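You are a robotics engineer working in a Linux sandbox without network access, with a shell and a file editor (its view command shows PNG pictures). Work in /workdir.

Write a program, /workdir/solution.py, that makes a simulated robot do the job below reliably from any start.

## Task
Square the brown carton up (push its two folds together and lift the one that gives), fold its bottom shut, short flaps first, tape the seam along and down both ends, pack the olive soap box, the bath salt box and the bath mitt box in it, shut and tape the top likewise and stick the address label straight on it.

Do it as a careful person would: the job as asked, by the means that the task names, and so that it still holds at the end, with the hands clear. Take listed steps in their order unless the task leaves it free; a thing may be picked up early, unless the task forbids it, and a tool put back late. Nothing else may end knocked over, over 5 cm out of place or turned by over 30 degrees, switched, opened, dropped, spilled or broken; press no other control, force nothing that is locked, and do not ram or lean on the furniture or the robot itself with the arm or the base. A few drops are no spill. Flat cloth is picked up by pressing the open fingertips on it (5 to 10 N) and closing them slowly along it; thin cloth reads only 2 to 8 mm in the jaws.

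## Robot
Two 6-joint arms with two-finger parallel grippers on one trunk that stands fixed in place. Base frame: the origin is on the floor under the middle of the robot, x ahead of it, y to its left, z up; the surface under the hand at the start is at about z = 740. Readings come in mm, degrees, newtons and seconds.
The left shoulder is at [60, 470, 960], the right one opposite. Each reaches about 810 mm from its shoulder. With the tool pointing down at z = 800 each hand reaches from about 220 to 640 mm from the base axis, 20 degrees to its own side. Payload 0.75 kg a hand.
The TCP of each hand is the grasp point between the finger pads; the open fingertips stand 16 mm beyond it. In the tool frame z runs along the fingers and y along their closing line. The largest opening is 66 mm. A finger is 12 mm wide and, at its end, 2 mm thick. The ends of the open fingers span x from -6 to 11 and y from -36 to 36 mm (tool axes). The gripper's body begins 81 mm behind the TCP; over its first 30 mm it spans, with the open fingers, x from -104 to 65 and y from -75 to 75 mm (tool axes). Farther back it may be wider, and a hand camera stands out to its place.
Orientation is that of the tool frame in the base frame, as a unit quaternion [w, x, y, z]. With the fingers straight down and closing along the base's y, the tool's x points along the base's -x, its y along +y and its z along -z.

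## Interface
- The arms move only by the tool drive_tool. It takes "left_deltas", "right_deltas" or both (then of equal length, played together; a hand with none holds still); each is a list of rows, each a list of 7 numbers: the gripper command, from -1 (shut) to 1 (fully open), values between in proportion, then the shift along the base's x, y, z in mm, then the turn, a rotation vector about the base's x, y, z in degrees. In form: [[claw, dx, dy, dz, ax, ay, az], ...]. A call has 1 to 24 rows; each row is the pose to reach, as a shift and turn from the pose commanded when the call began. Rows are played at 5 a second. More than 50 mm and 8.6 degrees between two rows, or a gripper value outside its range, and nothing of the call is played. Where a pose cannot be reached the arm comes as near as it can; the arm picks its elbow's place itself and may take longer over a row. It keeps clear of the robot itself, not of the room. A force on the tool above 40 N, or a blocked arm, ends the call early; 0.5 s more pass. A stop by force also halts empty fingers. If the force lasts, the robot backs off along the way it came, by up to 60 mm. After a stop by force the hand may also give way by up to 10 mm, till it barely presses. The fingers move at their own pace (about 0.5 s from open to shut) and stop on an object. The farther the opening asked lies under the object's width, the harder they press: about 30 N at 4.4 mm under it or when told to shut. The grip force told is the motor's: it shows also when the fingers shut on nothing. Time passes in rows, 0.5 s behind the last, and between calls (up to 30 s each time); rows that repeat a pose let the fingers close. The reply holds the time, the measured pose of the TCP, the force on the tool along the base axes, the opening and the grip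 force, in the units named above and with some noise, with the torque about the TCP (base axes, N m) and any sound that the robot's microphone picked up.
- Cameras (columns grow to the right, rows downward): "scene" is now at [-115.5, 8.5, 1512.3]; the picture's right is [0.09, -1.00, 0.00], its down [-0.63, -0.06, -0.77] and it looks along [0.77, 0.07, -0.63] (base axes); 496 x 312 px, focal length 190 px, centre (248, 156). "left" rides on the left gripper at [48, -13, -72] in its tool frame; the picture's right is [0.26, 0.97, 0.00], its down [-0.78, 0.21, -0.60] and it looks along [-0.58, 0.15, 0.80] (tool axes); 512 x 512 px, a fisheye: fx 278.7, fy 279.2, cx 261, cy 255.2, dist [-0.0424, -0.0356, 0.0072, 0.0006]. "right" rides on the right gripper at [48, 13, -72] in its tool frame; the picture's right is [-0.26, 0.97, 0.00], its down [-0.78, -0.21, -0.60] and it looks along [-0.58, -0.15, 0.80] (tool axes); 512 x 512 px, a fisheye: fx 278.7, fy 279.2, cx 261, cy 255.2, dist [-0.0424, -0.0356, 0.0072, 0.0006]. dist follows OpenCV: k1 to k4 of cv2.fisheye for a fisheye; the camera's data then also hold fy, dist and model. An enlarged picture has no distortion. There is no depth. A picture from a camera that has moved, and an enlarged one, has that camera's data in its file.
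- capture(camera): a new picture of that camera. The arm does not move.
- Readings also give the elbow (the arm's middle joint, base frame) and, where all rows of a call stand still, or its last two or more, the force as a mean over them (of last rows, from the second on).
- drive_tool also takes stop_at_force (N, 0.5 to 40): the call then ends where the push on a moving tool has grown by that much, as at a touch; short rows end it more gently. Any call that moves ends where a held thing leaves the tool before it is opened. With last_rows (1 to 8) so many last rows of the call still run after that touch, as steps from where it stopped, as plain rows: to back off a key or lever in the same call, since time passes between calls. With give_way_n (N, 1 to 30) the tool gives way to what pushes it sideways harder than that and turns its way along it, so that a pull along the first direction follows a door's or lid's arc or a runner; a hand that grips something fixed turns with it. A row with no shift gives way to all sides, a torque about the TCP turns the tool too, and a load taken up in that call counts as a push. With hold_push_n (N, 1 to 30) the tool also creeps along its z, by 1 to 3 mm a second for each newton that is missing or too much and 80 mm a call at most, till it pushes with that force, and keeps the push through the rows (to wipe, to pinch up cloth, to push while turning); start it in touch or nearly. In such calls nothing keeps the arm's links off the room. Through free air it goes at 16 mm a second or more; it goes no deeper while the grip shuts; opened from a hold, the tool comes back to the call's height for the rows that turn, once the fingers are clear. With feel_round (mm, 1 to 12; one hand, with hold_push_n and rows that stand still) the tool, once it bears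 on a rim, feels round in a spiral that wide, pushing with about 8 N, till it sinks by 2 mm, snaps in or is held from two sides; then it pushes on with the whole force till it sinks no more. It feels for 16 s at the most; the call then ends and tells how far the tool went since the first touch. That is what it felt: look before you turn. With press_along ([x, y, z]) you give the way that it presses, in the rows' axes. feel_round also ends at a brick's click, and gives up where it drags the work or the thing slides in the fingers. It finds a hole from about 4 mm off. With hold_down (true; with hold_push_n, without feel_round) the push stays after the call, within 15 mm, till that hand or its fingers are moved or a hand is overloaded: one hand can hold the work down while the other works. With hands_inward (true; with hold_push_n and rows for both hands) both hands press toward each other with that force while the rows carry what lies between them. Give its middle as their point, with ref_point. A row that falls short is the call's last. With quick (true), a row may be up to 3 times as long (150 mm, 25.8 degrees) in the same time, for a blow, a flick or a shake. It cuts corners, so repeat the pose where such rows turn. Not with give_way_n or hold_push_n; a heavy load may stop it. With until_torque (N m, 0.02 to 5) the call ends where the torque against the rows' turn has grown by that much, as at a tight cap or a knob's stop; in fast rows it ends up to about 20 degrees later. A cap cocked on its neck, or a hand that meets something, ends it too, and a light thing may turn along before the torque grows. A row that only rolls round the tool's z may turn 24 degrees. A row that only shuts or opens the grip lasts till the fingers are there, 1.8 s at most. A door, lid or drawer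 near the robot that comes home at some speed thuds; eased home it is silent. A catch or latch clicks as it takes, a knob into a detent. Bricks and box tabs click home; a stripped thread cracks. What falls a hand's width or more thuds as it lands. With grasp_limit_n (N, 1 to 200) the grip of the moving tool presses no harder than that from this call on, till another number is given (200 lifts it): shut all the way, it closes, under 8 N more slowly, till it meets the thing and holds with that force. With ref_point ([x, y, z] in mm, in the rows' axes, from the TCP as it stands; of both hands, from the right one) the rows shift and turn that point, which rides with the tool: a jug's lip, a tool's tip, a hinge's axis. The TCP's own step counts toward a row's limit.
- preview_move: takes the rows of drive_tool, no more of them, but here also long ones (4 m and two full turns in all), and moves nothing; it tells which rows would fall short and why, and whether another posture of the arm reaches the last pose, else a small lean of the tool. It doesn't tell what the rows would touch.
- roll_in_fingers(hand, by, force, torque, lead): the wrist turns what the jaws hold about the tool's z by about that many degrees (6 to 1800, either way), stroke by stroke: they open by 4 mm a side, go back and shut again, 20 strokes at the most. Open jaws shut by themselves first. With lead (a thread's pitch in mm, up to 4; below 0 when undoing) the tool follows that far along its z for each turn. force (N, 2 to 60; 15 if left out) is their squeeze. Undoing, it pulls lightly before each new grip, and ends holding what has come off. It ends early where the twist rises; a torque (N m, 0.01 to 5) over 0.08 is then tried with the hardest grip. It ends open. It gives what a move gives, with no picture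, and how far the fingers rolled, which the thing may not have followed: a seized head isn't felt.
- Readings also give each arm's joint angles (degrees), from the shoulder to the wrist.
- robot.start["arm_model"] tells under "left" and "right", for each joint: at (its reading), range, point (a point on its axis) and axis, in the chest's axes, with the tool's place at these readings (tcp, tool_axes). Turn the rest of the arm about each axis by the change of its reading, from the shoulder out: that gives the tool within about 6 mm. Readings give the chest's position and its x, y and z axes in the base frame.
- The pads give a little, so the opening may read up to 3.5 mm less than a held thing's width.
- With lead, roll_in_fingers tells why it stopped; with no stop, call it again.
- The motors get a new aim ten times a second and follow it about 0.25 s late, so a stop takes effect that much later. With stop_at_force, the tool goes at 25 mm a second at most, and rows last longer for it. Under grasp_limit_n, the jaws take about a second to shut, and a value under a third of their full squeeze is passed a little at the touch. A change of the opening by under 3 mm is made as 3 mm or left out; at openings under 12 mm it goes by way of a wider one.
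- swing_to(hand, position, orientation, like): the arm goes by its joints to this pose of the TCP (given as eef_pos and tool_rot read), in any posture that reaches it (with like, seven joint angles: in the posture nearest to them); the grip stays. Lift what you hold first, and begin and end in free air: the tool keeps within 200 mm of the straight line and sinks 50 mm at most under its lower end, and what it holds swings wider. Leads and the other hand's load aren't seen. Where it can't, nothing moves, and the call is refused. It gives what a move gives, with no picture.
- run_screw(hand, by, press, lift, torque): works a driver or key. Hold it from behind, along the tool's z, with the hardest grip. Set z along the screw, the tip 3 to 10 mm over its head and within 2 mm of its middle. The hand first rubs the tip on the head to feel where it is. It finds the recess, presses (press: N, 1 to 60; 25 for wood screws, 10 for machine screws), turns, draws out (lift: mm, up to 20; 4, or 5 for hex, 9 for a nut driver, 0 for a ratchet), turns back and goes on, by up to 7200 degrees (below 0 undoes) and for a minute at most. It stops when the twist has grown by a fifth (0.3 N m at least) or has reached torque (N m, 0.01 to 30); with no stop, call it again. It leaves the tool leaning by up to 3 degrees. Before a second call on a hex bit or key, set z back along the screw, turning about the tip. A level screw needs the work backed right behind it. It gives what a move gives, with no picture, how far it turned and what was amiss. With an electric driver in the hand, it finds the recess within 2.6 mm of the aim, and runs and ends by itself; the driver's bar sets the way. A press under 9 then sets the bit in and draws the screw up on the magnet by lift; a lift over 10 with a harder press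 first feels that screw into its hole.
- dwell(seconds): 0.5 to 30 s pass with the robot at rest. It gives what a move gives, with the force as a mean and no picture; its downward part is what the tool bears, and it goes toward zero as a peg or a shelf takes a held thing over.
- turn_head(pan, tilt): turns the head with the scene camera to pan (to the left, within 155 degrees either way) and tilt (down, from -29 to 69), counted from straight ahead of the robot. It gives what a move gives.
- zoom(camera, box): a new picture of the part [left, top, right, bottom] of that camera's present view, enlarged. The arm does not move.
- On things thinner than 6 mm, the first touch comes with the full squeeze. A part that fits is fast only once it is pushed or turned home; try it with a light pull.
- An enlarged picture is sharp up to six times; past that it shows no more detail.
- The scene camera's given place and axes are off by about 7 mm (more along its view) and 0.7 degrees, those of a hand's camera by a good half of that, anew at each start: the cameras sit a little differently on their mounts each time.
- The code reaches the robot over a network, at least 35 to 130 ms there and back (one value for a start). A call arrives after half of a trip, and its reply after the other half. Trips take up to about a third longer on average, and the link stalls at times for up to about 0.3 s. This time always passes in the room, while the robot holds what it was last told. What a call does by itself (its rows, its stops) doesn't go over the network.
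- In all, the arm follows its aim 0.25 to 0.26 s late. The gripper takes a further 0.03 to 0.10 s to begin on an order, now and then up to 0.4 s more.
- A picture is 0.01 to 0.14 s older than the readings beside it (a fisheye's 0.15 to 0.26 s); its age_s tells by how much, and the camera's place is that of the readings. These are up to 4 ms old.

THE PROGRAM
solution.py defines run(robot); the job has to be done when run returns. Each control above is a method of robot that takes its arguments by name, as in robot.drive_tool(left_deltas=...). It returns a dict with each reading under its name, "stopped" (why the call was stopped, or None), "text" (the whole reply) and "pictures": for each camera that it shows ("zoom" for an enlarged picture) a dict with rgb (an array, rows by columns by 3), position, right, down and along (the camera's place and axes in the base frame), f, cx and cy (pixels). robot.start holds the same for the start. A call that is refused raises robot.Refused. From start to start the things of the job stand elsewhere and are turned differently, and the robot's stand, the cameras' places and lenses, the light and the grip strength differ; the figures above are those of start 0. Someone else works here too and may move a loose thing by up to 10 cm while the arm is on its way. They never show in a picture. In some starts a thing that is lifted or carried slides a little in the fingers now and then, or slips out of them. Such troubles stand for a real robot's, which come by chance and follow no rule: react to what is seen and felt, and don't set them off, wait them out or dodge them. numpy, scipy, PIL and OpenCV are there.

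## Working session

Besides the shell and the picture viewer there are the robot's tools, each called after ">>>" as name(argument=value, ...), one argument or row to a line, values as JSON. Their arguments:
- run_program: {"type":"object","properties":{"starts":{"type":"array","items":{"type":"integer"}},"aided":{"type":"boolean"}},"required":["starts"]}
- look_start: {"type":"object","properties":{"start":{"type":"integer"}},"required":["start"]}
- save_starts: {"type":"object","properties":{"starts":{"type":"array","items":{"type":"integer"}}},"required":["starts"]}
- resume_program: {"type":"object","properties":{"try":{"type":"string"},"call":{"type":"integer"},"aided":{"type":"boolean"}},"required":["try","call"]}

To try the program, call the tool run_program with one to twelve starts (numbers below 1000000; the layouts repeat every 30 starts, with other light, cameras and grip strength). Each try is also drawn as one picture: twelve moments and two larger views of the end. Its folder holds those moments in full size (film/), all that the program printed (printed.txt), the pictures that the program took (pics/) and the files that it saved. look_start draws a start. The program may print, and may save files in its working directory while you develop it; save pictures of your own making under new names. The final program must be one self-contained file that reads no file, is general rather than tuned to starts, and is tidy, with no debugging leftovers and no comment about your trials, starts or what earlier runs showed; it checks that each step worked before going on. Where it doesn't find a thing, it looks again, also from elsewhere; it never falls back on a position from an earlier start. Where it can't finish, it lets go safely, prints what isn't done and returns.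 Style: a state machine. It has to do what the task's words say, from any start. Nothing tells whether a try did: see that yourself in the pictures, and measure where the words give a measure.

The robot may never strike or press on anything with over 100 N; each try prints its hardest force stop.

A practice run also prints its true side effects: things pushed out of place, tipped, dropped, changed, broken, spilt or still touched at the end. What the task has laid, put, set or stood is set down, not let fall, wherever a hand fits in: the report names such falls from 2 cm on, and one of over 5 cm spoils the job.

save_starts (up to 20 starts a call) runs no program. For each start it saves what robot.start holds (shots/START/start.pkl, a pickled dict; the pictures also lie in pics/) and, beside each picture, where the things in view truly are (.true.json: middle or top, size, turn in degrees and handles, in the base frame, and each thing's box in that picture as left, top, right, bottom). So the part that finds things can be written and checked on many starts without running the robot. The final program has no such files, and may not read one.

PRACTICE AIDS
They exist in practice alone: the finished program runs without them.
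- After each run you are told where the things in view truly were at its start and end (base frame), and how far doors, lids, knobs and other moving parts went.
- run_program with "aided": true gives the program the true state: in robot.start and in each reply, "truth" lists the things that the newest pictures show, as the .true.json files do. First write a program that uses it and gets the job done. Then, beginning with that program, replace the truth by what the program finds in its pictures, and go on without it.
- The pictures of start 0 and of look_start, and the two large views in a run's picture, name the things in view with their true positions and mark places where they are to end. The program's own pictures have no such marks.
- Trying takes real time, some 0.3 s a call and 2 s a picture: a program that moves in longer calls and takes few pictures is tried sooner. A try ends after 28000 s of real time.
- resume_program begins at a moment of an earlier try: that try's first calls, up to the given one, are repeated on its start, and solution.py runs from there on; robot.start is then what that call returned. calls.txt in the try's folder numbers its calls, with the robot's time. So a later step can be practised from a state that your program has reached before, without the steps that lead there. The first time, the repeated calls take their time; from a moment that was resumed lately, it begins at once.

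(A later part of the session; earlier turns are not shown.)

>>> run_program(
  starts=[640485,293515,402950,808482,295804,289425,313382,173248,769517,347042,291168,785010],
)

```text
start 640485: the program ran to its end; ended at 963 s after 552 calls; force stops 0; side effects: none; picture: runs/101_start640485/film.png
truly, at the start (base frame, mm): olive soap box middle [317.0, 273.0, 776.0], turned -29.0 degrees; brown carton inside top [356.0, 69.0, 813.0], turned -119.0 degrees; bath salt box middle [390.0, 322.0, 781.0], turned -29.0 degrees; bath mitt box middle [398.0, 407.0, 779.0], turned -29.0 degrees; address label middle [373.0, -499.0, 815.0], turned -74.0 degrees; brown carton back wall middle [324.0, -74.0, 751.0], turned to 178.0 degrees (shut 90.0, open 0.0); brown carton back top flap middle [397.0, -115.0, 751.0], turned to 0.0 degrees (shut 90.0, open 0.0); brown carton back bottom flap middle [251.0, -32.0, 751.0], turned to 0.0 degrees (shut 90.0, open 0.0); brown carton left bottom flap middle [338.0, 114.0, 748.0], turned to 0.0 degrees (shut 90.0, open 0.0); gift board middle [373.0, 331.0, 744.0], turned -29.0 degrees; brown carton front bottom flap middle [320.0, 89.0, 742.0], turned to 0.0 degrees (shut 90.0, open 0.0); brown carton front top flap middle [466.0, 7.0, 742.0], turned to 0.0 degrees (shut 90.0, open 0.0); brown carton left wall middle [408.0, 74.0, 748.0], turned to 2.0 degrees (shut 90.0, open 0.0); brown carton left top flap middle [477.0, 35.0, 748.0], turned to 0.0 degrees (shut 90.0, open 0.0); red tape gun middle [432.0, -284.0, 769.0], turned -8.0 degrees
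truly, at the end (base frame, mm): brown carton middle [329.0, -40.0, 790.0], turned 152.0 degrees; olive soap box middle [355.0, 12.0, 771.0], turned -116.0 degrees; brown carton inside top [362.0, 23.0, 748.0], turned 152.0 degrees; bath salt box middle [404.0, -21.0, 780.0], turned -116.0 degrees; bath mitt box middle [314.0, 38.0, 778.0], turned -114.0 degrees; address label middle [364.0, -18.0, 840.0], turned -118.0 degrees; label feeder middle [410.0, -488.0, 777.0], turned -74.0 degrees
truly, parts that move: brown carton back wall turns from 90 (shut) to 0 (open) degrees: 178 at the start, 45 to 178 on the way, 90.8 at the end; brown carton back top flap turns from 90 (shut) to 0 (open) degrees: 0 at the start, -1.3 to 90.4 on the way, 90.3 at the end; brown carton back bottom flap turns from 90 (shut) to 0 (open) degrees: 0 at the start, -88.8 to 90.4 on the way, 90 at the end; brown carton left bottom flap turns from 90 (shut) to 0 (open) degrees: 0 at the start, 0 to 124.8 on the way, 89.7 at the end; brown carton front bottom flap turns from 90 (shut) to 0 (open) degrees: 0 at the start, -1 to 90.5 on the way, 90 at the end; brown carton front top flap turns from 90 (shut) to 0 (open) degrees: 0 at the start, -1 to 90.9 on the way, 90.3 at the end; brown carton left wall turns from 90 (shut) to 0 (open) degrees: 2 at the start, 2 to 135 on the way, 89.2 at the end; brown carton left top flap turns from 90 (shut) to 0 (open) degrees: 0 at the start, -2.7 to 106.6 on the way, 90 at the end

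start 293515: the program ran to its end; ended at 1003 s after 580 calls; force stops 0; side effects: none; picture: runs/101_start293515/film.png
truly, at the start (base frame, mm): olive soap box middle [429.0, 219.0, 776.0], turned -54.0 degrees; brown carton inside top [424.0, -22.0, 813.0], turned -113.0 degrees; bath salt box middle [515.0, 233.0, 781.0], turned -54.0 degrees; bath mitt box middle [558.0, 307.0, 779.0], turned -54.0 degrees; address label middle [522.0, -546.0, 815.0], turned -88.0 degrees; gift board middle [504.0, 249.0, 744.0], turned -54.0 degrees; brown carton back bottom flap middle [330.0, -134.0, 751.0], turned to 0.0 degrees (shut 90.0, open 0.0); brown carton left bottom flap middle [401.0, 21.0, 748.0], turned to 0.0 degrees (shut 90.0, open 0.0); brown carton back wall middle [407.0, -167.0, 751.0], turned to 178.0 degrees (shut 90.0, open 0.0); brown carton front bottom flap middle [386.0, -5.0, 742.0], turned to 0.0 degrees (shut 90.0, open 0.0); brown carton left wall middle [475.0, -11.0, 748.0], turned to 2.0 degrees (shut 90.0, open 0.0); brown carton back top flap middle [484.0, -200.0, 751.0], turned to 0.0 degrees (shut 90.0, open 0.0); brown carton front top flap middle [540.0, -71.0, 742.0], turned to 0.0 degrees (shut 90.0, open 0.0); brown carton left top flap middle [548.0, -42.0, 748.0], turned to 0.0 degrees (shut 90.0, open 0.0); red tape gun middle [538.0, -379.0, 769.0], turned -3.0 degrees
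truly, at the end (base frame, mm): brown carton middle [346.0, -68.0, 790.0], turned 150.0 degrees; olive soap box middle [378.0, -20.0, 771.0], turned -120.0 degrees; brown carton inside top [382.0, -5.0, 748.0], turned 150.0 degrees; bath salt box middle [421.0, -59.0, 780.0], turned -118.0 degrees; bath mitt box middle [338.0, 14.0, 778.0], turned -119.0 degrees; address label middle [354.0, -31.0, 840.0], turned -119.0 degrees
truly, parts that move: brown carton back bottom flap turns from 90 (shut) to 0 (open) degrees: 0 at the start, -81.7 to 90.4 on the way, 90 at the end; brown carton left bottom flap turns from 90 (shut) to 0 (open) degrees: 0 at the start, 0 to 121.2 on the way, 89.7 at the end; brown carton back wall turns from 90 (shut) to 0 (open) degrees: 178 at the start, 45 to 178 on the way, 90.2 at the end; brown carton front bottom flap turns from 90 (shut) to 0 (open) degrees: 0 at the start, -1.8 to 90.8 on the way, 90 at the end; brown carton left wall turns from 90 (shut) to 0 (open) degrees: 2 at the start, 2 to 135 on the way, 89.8 at the end; brown carton back top flap turns from 90 (shut) to 0 (open) degrees: 0 at the start, -1.5 to 90.4 on the way, 90.3 at the end; brown carton front top flap turns from 90 (shut) to 0 (open) degrees: 0 at the start, -1.6 to 91.1 on the way, 90.3 at the end; brown carton left top flap turns from 90 (shut) to 0 (open) degrees: 0 at the start, 0 to 107 on the way, 89.9 at the end

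start 402950: the program ran to its end; ended at 1016 s after 593 calls; force stops 0; side effects: none; picture: runs/101_start402950/film.png
truly, at the start (base frame, mm): brown carton middle [404.0, 79.0, 742.0], turned -71.0 degrees; olive soap box middle [467.0, 272.0, 776.0], turned -14.0 degrees; brown carton inside top [364.0, 66.0, 814.0], turned -71.0 degrees; bath salt box middle [525.0, 338.0, 781.0], turned -14.0 degrees; bath mitt box middle [510.0, 422.0, 779.0], turned -14.0 degrees; address label middle [429.0, -452.0, 815.0], turned -120.0 degrees; brown carton back bottom flap middle [371.0, -80.0, 751.0], turned to 0.0 degrees (shut 90.0, open 0.0); brown carton back wall middle [450.0, -53.0, 751.0], turned to 178.0 degrees (shut 90.0, open 0.0); brown carton front bottom flap middle [325.0, 52.0, 742.0], turned to -0.0 degrees (shut 90.0, open 0.0); brown carton left bottom flap middle [318.0, 81.0, 748.0], turned to 0.0 degrees (shut 90.0, open 0.0); brown carton left wall middle [394.0, 108.0, 748.0], turned to 2.0 degrees (shut 90.0, open 0.0); brown carton back top flap middle [529.0, -25.0, 751.0], turned to 0.0 degrees (shut 90.0, open 0.0); brown carton left top flap middle [469.0, 134.0, 748.0], turned to 0.0 degrees (shut 90.0, open 0.0); brown carton front top flap middle [483.0, 107.0, 742.0], turned to -0.0 degrees (shut 90.0, open 0.0); gift board middle [505.0, 343.0, 744.0], turned -14.0 degrees; red tape gun middle [464.0, -269.0, 769.0], turned 1.0 degrees
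truly, at the end (base frame, mm): brown carton middle [331.0, -41.0, 790.0], turned 152.0 degrees; olive soap box middle [354.0, 12.0, 771.0], turned -119.0 degrees; brown carton inside top [365.0, 22.0, 748.0], turned 152.0 degrees; bath salt box middle [406.0, -25.0, 780.0], turned -117.0 degrees; bath mitt box middle [314.0, 46.0, 778.0], turned -118.0 degrees; address label middle [360.0, -21.0, 840.0], turned -121.0 degrees; label feeder middle [462.0, -471.0, 777.0], turned -120.0 degrees
truly, parts that move: brown carton back bottom flap turns from 90 (shut) to 0 (open) degrees: 0 at the start, -94.5 to 90.4 on the way, 90 at the end; brown carton back wall turns from 90 (shut) to 0 (open) degrees: 178 at the start, 45 to 178 on the way, 91.1 at the end; brown carton front bottom flap turns from 90 (shut) to 0 (open) degrees: -0 at the start, -0.2 to 90.7 on the way, 90 at the end; brown carton left bottom flap turns from 90 (shut) to 0 (open) degrees: 0 at the start, 0 to 121.4 on the way, 89.7 at the end; brown carton left wall turns from 90 (shut) to 0 (open) degrees: 2 at the start, 2 to 135 on the way, 88.9 at the end; brown carton back top flap turns from 90 (shut) to 0 (open) degrees: 0 at the start, -1.3 to 90.4 on the way, 90.3 at the end; brown carton left top flap turns from 90 (shut) to 0 (open) degrees: 0 at the start, -2.2 to 106.7 on the way, 89.9 at the end; brown carton front top flap turns from 90 (shut) to 0 (open) degrees: -0 at the start, -1.5 to 90.7 on the way, 90.3 at the end
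take box: a move was stopped (stopped in row 3 (left hand): the held thing left the tool; the commanded pose is now the measured one)

start 808482: the program ran to its end; ended at 996 s after 580 calls; force stops 0; side effects: none; picture: runs/101_start808482/film.png
truly, at the start (base frame, mm): brown carton middle [385.0, 28.0, 742.0], turned -84.0 degrees; olive soap box middle [571.0, 327.0, 776.0], turned 115.0 degrees; brown carton inside top [343.0, 24.0, 813.0], turned -84.0 degrees; bath salt box middle [484.0, 330.0, 781.0], turned 115.0 degrees; bath mitt box middle [428.0, 266.0, 779.0], turned 115.0 degrees; address label middle [405.0, -483.0, 815.0], turned -67.0 degrees; brown carton back bottom flap middle [317.0, -120.0, 751.0], turned to 0.0 degrees (shut 90.0, open 0.0); brown carton back wall middle [400.0, -111.0, 751.0], turned to 178.0 degrees (shut 90.0, open 0.0); brown carton front bottom flap middle [302.0, 19.0, 742.0], turned to 0.0 degrees (shut 90.0, open 0.0); brown carton back top flap middle [484.0, -102.0, 751.0], turned to 0.0 degrees (shut 90.0, open 0.0); brown carton left bottom flap middle [302.0, 49.0, 748.0], turned to 0.0 degrees (shut 90.0, open 0.0); brown carton left wall middle [382.0, 58.0, 748.0], turned to 2.0 degrees (shut 90.0, open 0.0); gift board middle [492.0, 312.0, 744.0], turned 115.0 degrees; brown carton front top flap middle [468.0, 38.0, 742.0], turned to 0.0 degrees (shut 90.0, open 0.0); brown carton left top flap middle [461.0, 67.0, 748.0], turned to 0.0 degrees (shut 90.0, open 0.0); red tape gun middle [446.0, -283.0, 769.0], turned -7.0 degrees
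truly, at the end (base frame, mm): brown carton middle [329.0, -38.0, 790.0], turned 152.0 degrees; olive soap box middle [356.0, 13.0, 771.0], turned 61.0 degrees; brown carton inside top [363.0, 25.0, 748.0], turned 152.0 degrees; bath salt box middle [413.0, -25.0, 780.0], turned 63.0 degrees; bath mitt box middle [316.0, 46.0, 778.0], turned 63.0 degrees; address label middle [361.0, -16.0, 840.0], turned -117.0 degrees; label feeder middle [440.0, -468.0, 777.0], turned -67.0 degrees
truly, parts that move: brown carton back bottom flap turns from 90 (shut) to 0 (open) degrees: 0 at the start, -83.4 to 90.4 on the way, 90 at the end; brown carton back wall turns from 90 (shut) to 0 (open) degrees: 178 at the start, 45 to 178 on the way, 90.8 at the end; brown carton front bottom flap turns from 90 (shut) to 0 (open) degrees: 0 at the start, -0.3 to 90.7 on the way, 90 at the end; brown carton back top flap turns from 90 (shut) to 0 (open) degrees: 0 at the start, -1 to 90.3 on the way, 90.3 at the end; brown carton left bottom flap turns from 90 (shut) to 0 (open) degrees: 0 at the start, 0 to 123.1 on the way, 89.7 at the end; brown carton left wall turns from 90 (shut) to 0 (open) degrees: 2 at the start, 2 to 135 on the way, 89.2 at the end; brown carton front top flap turns from 90 (shut) to 0 (open) degrees: 0 at the start, -2 to 90.8 on the way, 90.3 at the end; brown carton left top flap turns from 90 (shut) to 0 (open) degrees: 0 at the start, -2.1 to 108.2 on the way, 90 at the end
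take box: a move was stopped (stopped in row 4 (left hand): the held thing left the tool; the commanded pose is now the measured one)

start 295804: the program ran to its end; ended at 1009 s after 597 calls; force stops 0; side effects: none; picture: runs/101_start295804/film.png
truly, at the start (base frame, mm): brown carton middle [388.0, 116.0, 742.0], turned -79.0 degrees; olive soap box middle [460.0, 409.0, 776.0], turned -14.0 degrees; brown carton inside top [347.0, 108.0, 813.0], turned -79.0 degrees; bath salt box middle [518.0, 475.0, 781.0], turned -14.0 degrees; bath mitt box middle [503.0, 559.0, 779.0], turned -14.0 degrees; address label middle [424.0, -371.0, 815.0], turned -83.0 degrees; brown carton back bottom flap middle [333.0, -37.0, 751.0], turned to 0.0 degrees (shut 90.0, open 0.0); brown carton back wall middle [416.0, -21.0, 751.0], turned to 178.0 degrees (shut 90.0, open 0.0); brown carton front bottom flap middle [306.0, 100.0, 742.0], turned to 0.0 degrees (shut 90.0, open 0.0); brown carton back top flap middle [498.0, -4.0, 751.0], turned to 0.0 degrees (shut 90.0, open 0.0); brown carton left bottom flap middle [304.0, 130.0, 748.0], turned to 0.0 degrees (shut 90.0, open 0.0); brown carton left wall middle [382.0, 146.0, 748.0], turned to 2.0 degrees (shut 90.0, open 0.0); brown carton front top flap middle [470.0, 133.0, 742.0], turned to 0.0 degrees (shut 90.0, open 0.0); brown carton left top flap middle [461.0, 162.0, 748.0], turned to 0.0 degrees (shut 90.0, open 0.0); gift board middle [498.0, 480.0, 744.0], turned -14.0 degrees; red tape gun middle [483.0, -173.0, 769.0], turned 3.0 degrees
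truly, at the end (base frame, mm): brown carton middle [334.0, -42.0, 790.0], turned 152.0 degrees; olive soap box middle [362.0, 11.0, 771.0], turned -118.0 degrees; brown carton inside top [367.0, 22.0, 748.0], turned 152.0 degrees; bath salt box middle [407.0, -23.0, 780.0], turned -116.0 degrees; bath mitt box middle [315.0, 39.0, 778.0], turned -117.0 degrees; address label middle [362.0, -14.0, 840.0], turned -120.0 degrees
truly, parts that move: brown carton back bottom flap turns from 90 (shut) to 0 (open) degrees: 0 at the start, -72 to 90.4 on the way, 90 at the end; brown carton back wall turns from 90 (shut) to 0 (open) degrees: 178 at the start, 45 to 178 on the way, 91 at the end; brown carton front bottom flap turns from 90 (shut) to 0 (open) degrees: 0 at the start, -1.5 to 90.7 on the way, 90 at the end; brown carton back top flap turns from 90 (shut) to 0 (open) degrees: 0 at the start, -1.5 to 90.4 on the way, 90.3 at the end; brown carton left bottom flap turns from 90 (shut) to 0 (open) degrees: 0 at the start, 0 to 123.6 on the way, 89.7 at the end; brown carton left wall turns from 90 (shut) to 0 (open) degrees: 2 at the start, 2 to 135 on the way, 89 at the end; brown carton front top flap turns from 90 (shut) to 0 (open) degrees: 0 at the start, -1 to 90.7 on the way, 90.3 at the end; brown carton left top flap turns from 90 (shut) to 0 (open) degrees: 0 at the start, -1.2 to 106.4 on the way, 89.9 at the end

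start 289425: the program ran to its end; ended at 965 s after 566 calls; force stops 0; side effects: none; picture: runs/101_start289425/film.png
truly, at the start (base frame, mm): brown carton middle [393.0, 48.0, 742.0], turned -119.0 degrees; olive soap box middle [317.0, 273.0, 776.0], turned -29.0 degrees; brown carton inside top [356.0, 69.0, 813.0], turned -119.0 degrees; bath salt box middle [390.0, 322.0, 781.0], turned -29.0 degrees; bath mitt box middle [398.0, 407.0, 779.0], turned -29.0 degrees; address label middle [373.0, -499.0, 815.0], turned -74.0 degrees; brown carton back wall middle [324.0, -74.0, 751.0], turned to 178.0 degrees (shut 90.0, open 0.0); brown carton back top flap middle [397.0, -115.0, 751.0], turned to 0.0 degrees (shut 90.0, open 0.0); brown carton back bottom flap middle [251.0, -32.0, 751.0], turned to 0.0 degrees (shut 90.0, open 0.0); brown carton left wall middle [408.0, 74.0, 748.0], turned to 2.0 degrees (shut 90.0, open 0.0); brown carton front top flap middle [466.0, 7.0, 742.0], turned to 0.0 degrees (shut 90.0, open 0.0); brown carton front bottom flap middle [320.0, 89.0, 742.0], turned to 0.0 degrees (shut 90.0, open 0.0); brown carton left top flap middle [477.0, 35.0, 748.0], turned to 0.0 degrees (shut 90.0, open 0.0); brown carton left bottom flap middle [338.0, 114.0, 748.0], turned to 0.0 degrees (shut 90.0, open 0.0); gift board middle [373.0, 331.0, 744.0], turned -29.0 degrees; red tape gun middle [432.0, -284.0, 769.0], turned -8.0 degrees
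truly, at the end (base frame, mm): brown carton middle [333.0, -41.0, 790.0], turned 153.0 degrees; olive soap box middle [361.0, 10.0, 771.0], turned -116.0 degrees; brown carton inside top [366.0, 23.0, 748.0], turned 153.0 degrees; bath salt box middle [409.0, -22.0, 780.0], turned -114.0 degrees; bath mitt box middle [315.0, 35.0, 778.0], turned -116.0 degrees; address label middle [369.0, -18.0, 840.0], turned -117.0 degrees; label feeder middle [410.0, -488.0, 777.0], turned -74.0 degrees
truly, parts that move: brown carton back wall turns from 90 (shut) to 0 (open) degrees: 178 at the start, 45 to 178 on the way, 91.1 at the end; brown carton back top flap turns from 90 (shut) to 0 (open) degrees: 0 at the start, -1.4 to 90.4 on the way, 90.3 at the end; brown carton back bottom flap turns from 90 (shut) to 0 (open) degrees: 0 at the start, -90.4 to 90.4 on the way, 90 at the end; brown carton left wall turns from 90 (shut) to 0 (open) degrees: 2 at the start, 2 to 135 on the way, 88.9 at the end; brown carton front top flap turns from 90 (shut) to 0 (open) degrees: 0 at the start, -1.7 to 90.8 on the way, 90.3 at the end; brown carton front bottom flap turns from 90 (shut) to 0 (open) degrees: 0 at the start, -0.2 to 90.6 on the way, 90 at the end; brown carton left top flap turns from 90 (shut) to 0 (open) degrees: 0 at the start, -2.9 to 107 on the way, 90 at the end; brown carton left bottom flap turns from 90 (shut) to 0 (open) degrees: 0 at the start, 0 to 122.3 on the way, 89.7 at the end

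start 313382: the program ran to its end; ended at 967 s after 573 calls; force stops 0; side effects: none; picture: runs/101_start313382/film.png
truly, at the start (base frame, mm): olive soap box middle [475.0, 310.0, 776.0], turned 98.0 degrees; brown carton inside top [437.0, 89.0, 813.0], turned -108.0 degrees; bath salt box middle [393.0, 339.0, 781.0], turned 98.0 degrees; bath mitt box middle [320.0, 294.0, 779.0], turned 98.0 degrees; address label middle [467.0, -453.0, 815.0], turned -77.0 degrees; brown carton back bottom flap middle [355.0, -32.0, 751.0], turned to 0.0 degrees (shut 90.0, open 0.0); gift board middle [395.0, 320.0, 744.0], turned 98.0 degrees; brown carton back wall middle [435.0, -57.0, 751.0], turned to 178.0 degrees (shut 90.0, open 0.0); brown carton left bottom flap middle [411.0, 129.0, 748.0], turned to 0.0 degrees (shut 90.0, open 0.0); brown carton back top flap middle [515.0, -82.0, 751.0], turned to 0.0 degrees (shut 90.0, open 0.0); brown carton front bottom flap middle [398.0, 102.0, 742.0], turned to 0.0 degrees (shut 90.0, open 0.0); brown carton left wall middle [487.0, 105.0, 748.0], turned to 2.0 degrees (shut 90.0, open 0.0); brown carton front top flap middle [557.0, 51.0, 742.0], turned to 0.0 degrees (shut 90.0, open 0.0); brown carton left top flap middle [563.0, 81.0, 748.0], turned to 0.0 degrees (shut 90.0, open 0.0); red tape gun middle [479.0, -286.0, 769.0], turned -3.0 degrees
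truly, at the end (base frame, mm): brown carton middle [323.0, -47.0, 790.0], turned 151.0 degrees; olive soap box middle [352.0, 6.0, 771.0], turned 61.0 degrees; brown carton inside top [357.0, 16.0, 748.0], turned 151.0 degrees; bath salt box middle [399.0, -29.0, 780.0], turned 62.0 degrees; bath mitt box middle [309.0, 36.0, 778.0], turned 62.0 degrees; address label middle [355.0, -20.0, 840.0], turned -118.0 degrees
truly, parts that move: brown carton back bottom flap turns from 90 (shut) to 0 (open) degrees: 0 at the start, -80.5 to 90.4 on the way, 90 at the end; brown carton back wall turns from 90 (shut) to 0 (open) degrees: 178 at the start, 45 to 178 on the way, 90.7 at the end; brown carton left bottom flap turns from 90 (shut) to 0 (open) degrees: 0 at the start, 0 to 123.7 on the way, 89.7 at the end; brown carton back top flap turns from 90 (shut) to 0 (open) degrees: 0 at the start, -0.6 to 90.4 on the way, 90.3 at the end; brown carton front bottom flap turns from 90 (shut) to 0 (open) degrees: 0 at the start, -1.2 to 90.8 on the way, 90 at the end; brown carton left wall turns from 90 (shut) to 0 (open) degrees: 2 at the start, 2 to 135 on the way, 89.3 at the end; brown carton front top flap turns from 90 (shut) to 0 (open) degrees: 0 at the start, -0.9 to 90.7 on the way, 90.3 at the end; brown carton left top flap turns from 90 (shut) to 0 (open) degrees: 0 at the start, -1.6 to 106.9 on the way, 89.9 at the end

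start 173248: the program ran to its end; ended at 1020 s after 572 calls; force stops 0; side effects: none; picture: runs/101_start173248/film.png
truly, at the start (base frame, mm): brown carton middle [464.0, 84.0, 742.0], turned -98.0 degrees; olive soap box middle [600.0, 378.0, 776.0], turned 95.0 degrees; brown carton inside top [422.0, 89.0, 813.0], turned -98.0 degrees; bath salt box middle [519.0, 411.0, 781.0], turned 95.0 degrees; bath mitt box middle [444.0, 370.0, 779.0], turned 95.0 degrees; address label middle [443.0, -411.0, 815.0], turned -89.0 degrees; brown carton back bottom flap middle [362.0, -44.0, 751.0], turned to 0.0 degrees (shut 90.0, open 0.0); gift board middle [520.0, 391.0, 744.0], turned 95.0 degrees; brown carton back wall middle [445.0, -55.0, 751.0], turned to 178.0 degrees (shut 90.0, open 0.0); brown carton front bottom flap middle [381.0, 95.0, 742.0], turned to 0.0 degrees (shut 90.0, open 0.0); brown carton left bottom flap middle [389.0, 124.0, 748.0], turned to 0.0 degrees (shut 90.0, open 0.0); brown carton left wall middle [468.0, 113.0, 748.0], turned to 2.0 degrees (shut 90.0, open 0.0); brown carton back top flap middle [528.0, -66.0, 751.0], turned to 0.0 degrees (shut 90.0, open 0.0); red tape gun middle [454.0, -231.0, 769.0], turned 7.0 degrees; brown carton left top flap middle [547.0, 103.0, 748.0], turned to 0.0 degrees (shut 90.0, open 0.0); brown carton front top flap middle [547.0, 72.0, 742.0], turned to 0.0 degrees (shut 90.0, open 0.0)
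truly, at the end (base frame, mm): brown carton middle [327.0, -41.0, 790.0], turned 151.0 degrees; olive soap box middle [352.0, 10.0, 771.0], turned 62.0 degrees; brown carton inside top [362.0, 22.0, 748.0], turned 151.0 degrees; bath salt box middle [404.0, -30.0, 780.0], turned 61.0 degrees; bath mitt box middle [312.0, 40.0, 778.0], turned 62.0 degrees; address label middle [360.0, -18.0, 840.0], turned -120.0 degrees
truly, parts that move: brown carton back bottom flap turns from 90 (shut) to 0 (open) degrees: 0 at the start, -88 to 90.4 on the way, 90 at the end; brown carton back wall turns from 90 (shut) to 0 (open) degrees: 178 at the start, 45 to 178 on the way, 90.3 at the end; brown carton front bottom flap turns from 90 (shut) to 0 (open) degrees: 0 at the start, -1.5 to 90.6 on the way, 90 at the end; brown carton left bottom flap turns from 90 (shut) to 0 (open) degrees: 0 at the start, 0 to 123.2 on the way, 89.7 at the end; brown carton left wall turns from 90 (shut) to 0 (open) degrees: 2 at the start, 2 to 135 on the way, 89.7 at the end; brown carton back top flap turns from 90 (shut) to 0 (open) degrees: 0 at the start, -1.4 to 90.4 on the way, 90.3 at the end; brown carton left top flap turns from 90 (shut) to 0 (open) degrees: 0 at the start, -3.1 to 107.8 on the way, 89.9 at the end; brown carton front top flap turns from 90 (shut) to 0 (open) degrees: 0 at the start, -1.6 to 90.8 on the way, 90.3 at the end

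start 769517: the program ran to its end; ended at 988 s after 588 calls; force stops 0; side effects: none; picture: runs/101_start769517/film.png
truly, at the start (base frame, mm): brown carton middle [486.0, 79.0, 742.0], turned -92.0 degrees; olive soap box middle [650.0, 330.0, 776.0], turned 40.0 degrees; brown carton inside top [444.0, 80.0, 813.0], turned -92.0 degrees; bath salt box middle [630.0, 415.0, 781.0], turned 40.0 degrees; bath mitt box middle [553.0, 452.0, 779.0], turned 40.0 degrees; address label middle [466.0, -434.0, 815.0], turned -78.0 degrees; brown carton back bottom flap middle [398.0, -58.0, 751.0], turned to 0.0 degrees (shut 90.0, open 0.0); brown carton back wall middle [481.0, -61.0, 751.0], turned to 178.0 degrees (shut 90.0, open 0.0); brown carton front bottom flap middle [402.0, 82.0, 742.0], turned to 0.0 degrees (shut 90.0, open 0.0); red tape gun middle [496.0, -234.0, 769.0], turned -4.0 degrees; brown carton left bottom flap middle [407.0, 112.0, 748.0], turned to 0.0 degrees (shut 90.0, open 0.0); brown carton back top flap middle [565.0, -63.0, 751.0], turned to 0.0 degrees (shut 90.0, open 0.0); gift board middle [615.0, 402.0, 744.0], turned 40.0 degrees; brown carton left wall middle [487.0, 109.0, 748.0], turned to 2.0 degrees (shut 90.0, open 0.0); brown carton front top flap middle [569.0, 77.0, 742.0], turned to 0.0 degrees (shut 90.0, open 0.0); brown carton left top flap middle [566.0, 107.0, 748.0], turned to 0.0 degrees (shut 90.0, open 0.0)
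truly, at the end (base frame, mm): brown carton middle [351.0, -53.0, 790.0], turned 151.0 degrees; olive soap box middle [373.0, -10.0, 771.0], turned -118.0 degrees; brown carton inside top [386.0, 10.0, 748.0], turned 151.0 degrees; bath salt box middle [434.0, -36.0, 780.0], turned -120.0 degrees; bath mitt box middle [331.0, 23.0, 778.0], turned -117.0 degrees; address label middle [360.0, -19.0, 840.0], turned -120.0 degrees
truly, parts that move: brown carton back bottom flap turns from 90 (shut) to 0 (open) degrees: 0 at the start, -82.1 to 90.4 on the way, 90 at the end; brown carton back wall turns from 90 (shut) to 0 (open) degrees: 178 at the start, 45 to 178 on the way, 90.2 at the end; brown carton front bottom flap turns from 90 (shut) to 0 (open) degrees: 0 at the start, -1.5 to 90.7 on the way, 90 at the end; brown carton left bottom flap turns from 90 (shut) to 0 (open) degrees: 0 at the start, 0 to 122.2 on the way, 89.7 at the end; brown carton back top flap turns from 90 (shut) to 0 (open) degrees: 0 at the start, -1.3 to 90.3 on the way, 90.3 at the end; brown carton left wall turns from 90 (shut) to 0 (open) degrees: 2 at the start, 2 to 135 on the way, 89.8 at the end; brown carton front top flap turns from 90 (shut) to 0 (open) degrees: 0 at the start, -2.1 to 90.9 on the way, 90.2 at the end; brown carton left top flap turns from 90 (shut) to 0 (open) degrees: 0 at the start, 0 to 108.1 on the way, 89.9 at the end

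start 347042: the program ran to its end; ended at 1044 s after 586 calls; force stops 0; side effects: none; picture: runs/101_start347042/film.png
truly, at the start (base frame, mm): brown carton middle [478.0, 77.0, 742.0], turned -108.0 degrees; olive soap box middle [475.0, 310.0, 776.0], turned 98.0 degrees; brown carton inside top [437.0, 89.0, 813.0], turned -108.0 degrees; bath salt box middle [392.0, 340.0, 781.0], turned 98.0 degrees; bath mitt box middle [320.0, 294.0, 779.0], turned 98.0 degrees; address label middle [467.0, -453.0, 815.0], turned -77.0 degrees; gift board middle [395.0, 320.0, 744.0], turned 98.0 degrees; brown carton back bottom flap middle [355.0, -31.0, 751.0], turned to 0.0 degrees (shut 90.0, open 0.0); brown carton left bottom flap middle [410.0, 129.0, 748.0], turned to 0.0 degrees (shut 90.0, open 0.0); brown carton back wall middle [435.0, -57.0, 751.0], turned to 178.0 degrees (shut 90.0, open 0.0); brown carton front bottom flap middle [398.0, 102.0, 742.0], turned to 0.0 degrees (shut 90.0, open 0.0); brown carton left wall middle [487.0, 105.0, 748.0], turned to 2.0 degrees (shut 90.0, open 0.0); brown carton back top flap middle [515.0, -82.0, 751.0], turned to 0.0 degrees (shut 90.0, open 0.0); brown carton left top flap middle [563.0, 81.0, 748.0], turned to 0.0 degrees (shut 90.0, open 0.0); brown carton front top flap middle [557.0, 51.0, 742.0], turned to 0.0 degrees (shut 90.0, open 0.0); red tape gun middle [479.0, -286.0, 769.0], turned -3.0 degrees
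truly, at the end (base frame, mm): brown carton middle [324.0, -43.0, 790.0], turned 152.0 degrees; olive soap box middle [349.0, 10.0, 771.0], turned 62.0 degrees; brown carton inside top [357.0, 20.0, 748.0], turned 152.0 degrees; bath salt box middle [398.0, -26.0, 780.0], turned 62.0 degrees; bath mitt box middle [307.0, 34.0, 778.0], turned 62.0 degrees; address label middle [358.0, -19.0, 840.0], turned -119.0 degrees
truly, parts that move: brown carton back bottom flap turns from 90 (shut) to 0 (open) degrees: 0 at the start, -97.9 to 90.4 on the way, 90 at the end; brown carton left bottom flap turns from 90 (shut) to 0 (open) degrees: 0 at the start, 0 to 121.8 on the way, 89.7 at the end; brown carton back wall turns from 90 (shut) to 0 (open) degrees: 178 at the start, 45 to 178 on the way, 90.2 at the end; brown carton front bottom flap turns from 90 (shut) to 0 (open) degrees: 0 at the start, -0.1 to 90.7 on the way, 90 at the end; brown carton left wall turns from 90 (shut) to 0 (open) degrees: 2 at the start, 2 to 135 on the way, 89.8 at the end; brown carton back top flap turns from 90 (shut) to 0 (open) degrees: 0 at the start, -1.5 to 90.3 on the way, 90.3 at the end; brown carton left top flap turns from 90 (shut) to 0 (open) degrees: 0 at the start, -2.4 to 106.7 on the way, 90 at the end; brown carton front top flap turns from 90 (shut) to 0 (open) degrees: 0 at the start, -1.4 to 90.9 on the way, 90.3 at the end

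start 291168: the program ran to its end; ended at 548 s after 348 calls; force stops 1, the hardest at 50 N; side effects: none; picture: runs/101_start291168/film.png
truly, at the start (base frame, mm): brown carton middle [450.0, 112.0, 742.0], turned -83.0 degrees; olive soap box middle [532.0, 284.0, 776.0], turned 5.0 degrees; brown carton inside top [409.0, 107.0, 813.0], turned -83.0 degrees; bath salt box middle [566.0, 365.0, 781.0], turned 5.0 degrees; bath mitt box middle [525.0, 440.0, 779.0], turned 5.0 degrees; address label middle [424.0, -397.0, 815.0], turned -62.0 degrees; brown carton back bottom flap middle [385.0, -37.0, 751.0], turned to 0.0 degrees (shut 90.0, open 0.0); brown carton back wall middle [468.0, -27.0, 751.0], turned to 178.0 degrees (shut 90.0, open 0.0); brown carton front bottom flap middle [367.0, 101.0, 742.0], turned to 0.0 degrees (shut 90.0, open 0.0); brown carton left bottom flap middle [367.0, 132.0, 748.0], turned to 0.0 degrees (shut 90.0, open 0.0); red tape gun middle [464.0, -197.0, 769.0], turned -2.0 degrees; gift board middle [546.0, 363.0, 744.0], turned 5.0 degrees; brown carton back top flap middle [551.0, -16.0, 751.0], turned to 0.0 degrees (shut 90.0, open 0.0); brown carton left wall middle [446.0, 142.0, 748.0], turned to 2.0 degrees (shut 90.0, open 0.0); brown carton left top flap middle [526.0, 152.0, 748.0], turned to 0.0 degrees (shut 90.0, open 0.0); brown carton front top flap middle [533.0, 122.0, 742.0], turned to 0.0 degrees (shut 90.0, open 0.0)
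truly, at the end (base frame, mm): brown carton middle [312.0, -13.0, 749.0], turned -10.0 degrees; olive soap box middle [532.0, 284.0, 776.0], turned 5.0 degrees; bath salt box middle [566.0, 365.0, 781.0], turned 5.0 degrees; bath mitt box middle [525.0, 440.0, 779.0], turned 5.0 degrees; address label middle [424.0, -397.0, 815.0], turned -62.0 degrees
truly, parts that move: brown carton back bottom flap turns from 90 (shut) to 0 (open) degrees: 0 at the start, -81.4 to 90.4 on the way, 90.3 at the end; brown carton back wall turns from 90 (shut) to 0 (open) degrees: 178 at the start, 45 to 178 on the way, 91.1 at the end; brown carton front bottom flap turns from 90 (shut) to 0 (open) degrees: 0 at the start, -1 to 90.9 on the way, 90.2 at the end; brown carton left bottom flap turns from 90 (shut) to 0 (open) degrees: 0 at the start, 0 to 121.9 on the way, 90 at the end; brown carton back top flap turns from 90 (shut) to 0 (open) degrees: 0 at the start, -1.5 to 3.1 on the way, 0.4 at the end; brown carton left wall turns from 90 (shut) to 0 (open) degrees: 2 at the start, 2 to 135 on the way, 88.9 at the end; brown carton left top flap turns from 90 (shut) to 0 (open) degrees: 0 at the start, 0 to 0 on the way, -0 at the end; brown carton front top flap turns from 90 (shut) to 0 (open) degrees: 0 at the start, -2.2 to 3.5 on the way, 0 at the end
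check tape: the carton is not to be seen
check tape: the carton is not to be seen
check tape: the carton is not to be seen
check tape: the carton is not to be seen
Not done: tape the bottom, pack the olive soap box, pack the bath salt box, pack the bath mitt box, fold the top shut, tape the top, stick the label on

start 785010: the program ran to its end; ended at 977 s after 564 calls; force stops 0; side effects: none; picture: runs/101_start785010/film.png
truly, at the start (base frame, mm): brown carton middle [391.0, 262.0, 742.0], turned -69.0 degrees; olive soap box middle [541.0, 544.0, 776.0], turned 111.0 degrees; brown carton inside top [352.0, 247.0, 813.0], turned -69.0 degrees; bath salt box middle [454.0, 553.0, 781.0], turned 111.0 degrees; bath mitt box middle [394.0, 492.0, 779.0], turned 111.0 degrees; address label middle [409.0, -316.0, 815.0], turned -117.0 degrees; brown carton back bottom flap middle [362.0, 101.0, 751.0], turned to 0.0 degrees (shut 90.0, open 0.0); brown carton back wall middle [441.0, 131.0, 751.0], turned to 178.0 degrees (shut 90.0, open 0.0); brown carton front bottom flap middle [313.0, 232.0, 742.0], turned to 0.0 degrees (shut 90.0, open 0.0); brown carton left bottom flap middle [305.0, 261.0, 748.0], turned to 0.0 degrees (shut 90.0, open 0.0); brown carton left wall middle [380.0, 290.0, 748.0], turned to 2.0 degrees (shut 90.0, open 0.0); gift board middle [461.0, 534.0, 744.0], turned 111.0 degrees; red tape gun middle [424.0, -161.0, 769.0], turned 1.0 degrees; brown carton left top flap middle [455.0, 318.0, 748.0], turned to 0.0 degrees (shut 90.0, open 0.0); brown carton back top flap middle [519.0, 161.0, 751.0], turned to 0.0 degrees (shut 90.0, open 0.0); brown carton front top flap middle [469.0, 292.0, 742.0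], turned to 0.0 degrees (shut 90.0, open 0.0)
truly, at the end (base frame, mm): brown carton middle [326.0, -32.0, 790.0], turned 152.0 degrees; olive soap box middle [351.0, 19.0, 771.0], turned 64.0 degrees; brown carton inside top [360.0, 31.0, 748.0], turned 152.0 degrees; bath salt box middle [405.0, -16.0, 780.0], turned 62.0 degrees; bath mitt box middle [311.0, 45.0, 778.0], turned 64.0 degrees; address label middle [363.0, -9.0, 840.0], turned -118.0 degrees; gift board middle [461.0, 534.0, 744.0], turned 111.0 degrees
truly, parts that move: brown carton back bottom flap turns from 90 (shut) to 0 (open) degrees: 0 at the start, -80.1 to 90.4 on the way, 90 at the end; brown carton back wall turns from 90 (shut) to 0 (open) degrees: 178 at the start, 45 to 178 on the way, 90.3 at the end; brown carton front bottom flap turns from 90 (shut) to 0 (open) degrees: 0 at the start, -1.5 to 90.6 on the way, 90 at the end; brown carton left bottom flap turns from 90 (shut) to 0 (open) degrees: 0 at the start, 0 to 128.8 on the way, 89.7 at the end; brown carton left wall turns from 90 (shut) to 0 (open) degrees: 2 at the start, 2 to 135 on the way, 89.7 at the end; brown carton left top flap turns from 90 (shut) to 0 (open) degrees: 0 at the start, -2.4 to 107.7 on the way, 89.9 at the end; brown carton back top flap turns from 90 (shut) to 0 (open) degrees: 0 at the start, -1.5 to 90.3 on the way, 90.3 at the end; brown carton front top flap turns from 90 (shut) to 0 (open) degrees: 0 at the start, -1 to 90.9 on the way, 90.3 at the end
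```

```bash
cd /workdir; md5sum solution.py v/solution_101.py; ls runs | grep '^101'; ls runs/101_start291168; ls runs/101_start291168/pics | tail -30; cat tools/rec.py; wc -l src/*.py solution.py
```

```text
05bc4b8a26744a1cdb8bf87f323d8583  solution.py
05bc4b8a26744a1cdb8bf87f323d8583  v/solution_101.py
101_start173248
101_start289425
101_start291168
101_start293515
101_start295804
101_start313382
101_start347042
101_start402950
101_start640485
101_start769517
101_start785010
101_start808482
calls.txt
film
film.png
pics
printed.txt
solution.py
370_zoom.json
370_zoom.png
371_zoom.json
371_zoom.png
373_scene.json
373_scene.png
374_zoom.json
374_zoom.png
375_zoom.json
375_zoom.png
378_scene.json
378_scene.png
379_zoom.json
379_zoom.png
380_zoom.json
380_zoom.png
381_zoom.json
381_zoom.png
383_scene.json
383_scene.png
384_zoom.json
384_zoom.png
385_zoom.json
385_zoom.png
387_scene.json
387_scene.png
388_zoom.json
388_zoom.png
389_zoom.json
389_zoom.png
"""rec.py: load records of a run"""
import sys,pickle,glob; sys.path.insert(0,'/workdir')
from dev import *
import builtins; print=builtins.print
def recs(run):
    o=[]
    with open(f'/workdir/runs/{run}/rec.pkl','rb') as f:
        while True:
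            try: o.append(pickle.load(f)); o[-1].setdefault('front',EDGE[int(run.split('start')[1])%30])
            except EOFError: return o
def pic(r): return Picture(r['camera'].corrected(r['error']),r['rgb'],r['col'],r.get('front',100))
def sheet(ims,cols,out='/workdir/v/a.png',scale=1):
    ims=[cv2.resize(np.ascontiguousarray(i),None,fx=scale,fy=scale,interpolation=cv2.INTER_AREA if scale<1 else cv2.INTER_CUBIC) for i in ims]
    h,w=max(i.shape[0] for i in ims),max(i.shape[1] for i in ims); ims=[np.pad(i,((0,h-i.shape[0]),(0,w-i.shape[1]),(0,0))) for i in ims]
    while len(ims)%cols: ims.append(ims[0]*0)
    cv2.imwrite(out,np.vstack([np.hstack(ims[i:i+cols]) for i in range(0,len(ims),cols)])[...,::-1])
def tag(im,t): im=np.ascontiguousarray(im).copy(); cv2.putText(im,str(t),(4,16),0,0.55,(255,255,0),2); return im
def draw(im,cam,faces,col=(0,255,0)):
    for f in faces: cv2.polylines(im,[np.round(16*cam.project(f)).astype(np.int32)],True,col,1,cv2.LINE_AA,4)
    return im
_C={}
def at(run,call):
    if run not in _C: _C[run]=recs(run)
    return min(_C[run][::-1],key=lambda r:abs(r['call']-call))
def shots(run,*pairs,cols=3,scale=0.9,crop=(slice(None),slice(None))): sheet([tag(at(f'{run}_start{s}',c)['rgb'][crop],f'{s}@{c}') for s,c in pairs],cols,scale=scale)
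def files(run,*nums,cols=4,scale=0.66,crop=(slice(None),slice(None))):
    ims=[]
    for n in nums:
        s,n=n if isinstance(n,tuple) else ('',n)
        ims.append(tag(cv2.imread(glob.glob(f'/workdir/runs/{run}{s}/pics/{n:03d}_*.png')[0])[...,::-1][crop],f'{s} {n}'))
    sheet(ims,cols,scale=scale)
   513 src/a_base.py
   275 src/b_model.py
   487 src/c_eye.py
  1170 src/c_job.py
  2401 solution.py
  4846 total
```

```bash
cd /workdir; cat runs/101_start291168/printed.txt; tail -60 runs/101_start291168/calls.txt | cut -c1-220
```

```text
check tape: the carton is not to be seen
check tape: the carton is not to be seen
check tape: the carton is not to be seen
check tape: the carton is not to be seen
Not done: tape the bottom, pack the olive soap box, pack the bath salt box, pack the bath mitt box, fold the top shut, tape the top, stick the label on
289 511.8 s drive_tool
290 513.2 s drive_tool
291 514.5 s drive_tool
292 516.7 s swing_to
293 519.2 s swing_to
294 519.3 s zoom
295 519.6 s zoom
296 520.1 s zoom
297 521.5 s turn_head
298 521.7 s capture
299 521.8 s zoom
300 522.2 s zoom
301 523.9 s turn_head
302 524.0 s capture
303 524.1 s zoom
304 524.5 s zoom
305 525.4 s drive_tool
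306 526.7 s turn_head
307 526.8 s capture
308 526.8 s zoom
309 527.2 s zoom
310 527.6 s zoom
311 529.1 s turn_head
312 529.1 s capture
313 529.2 s zoom
314 529.6 s zoom
315 531.3 s turn_head
316 531.4 s capture
317 531.4 s zoom
318 531.8 s zoom
319 532.7 s drive_tool
320 534.0 s turn_head
321 534.1 s capture
322 534.1 s zoom
323 534.5 s zoom
324 534.9 s zoom
325 536.3 s turn_head
326 536.4 s capture
327 536.4 s zoom
328 536.9 s zoom
329 538.5 s turn_head
330 538.5 s capture
331 538.6 s zoom
332 539.0 s zoom
333 540.0 s drive_tool
334 541.2 s turn_head
335 541.3 s capture
336 541.4 s zoom
337 541.7 s zoom
338 542.2 s zoom
339 543.7 s turn_head
340 543.8 s capture
341 543.8 s zoom
342 544.3 s zoom
343 545.9 s turn_head
344 546.0 s capture
345 546.1 s zoom
346 546.5 s zoom
347 547.4 s drive_tool
348 548.2 s drive_tool
```

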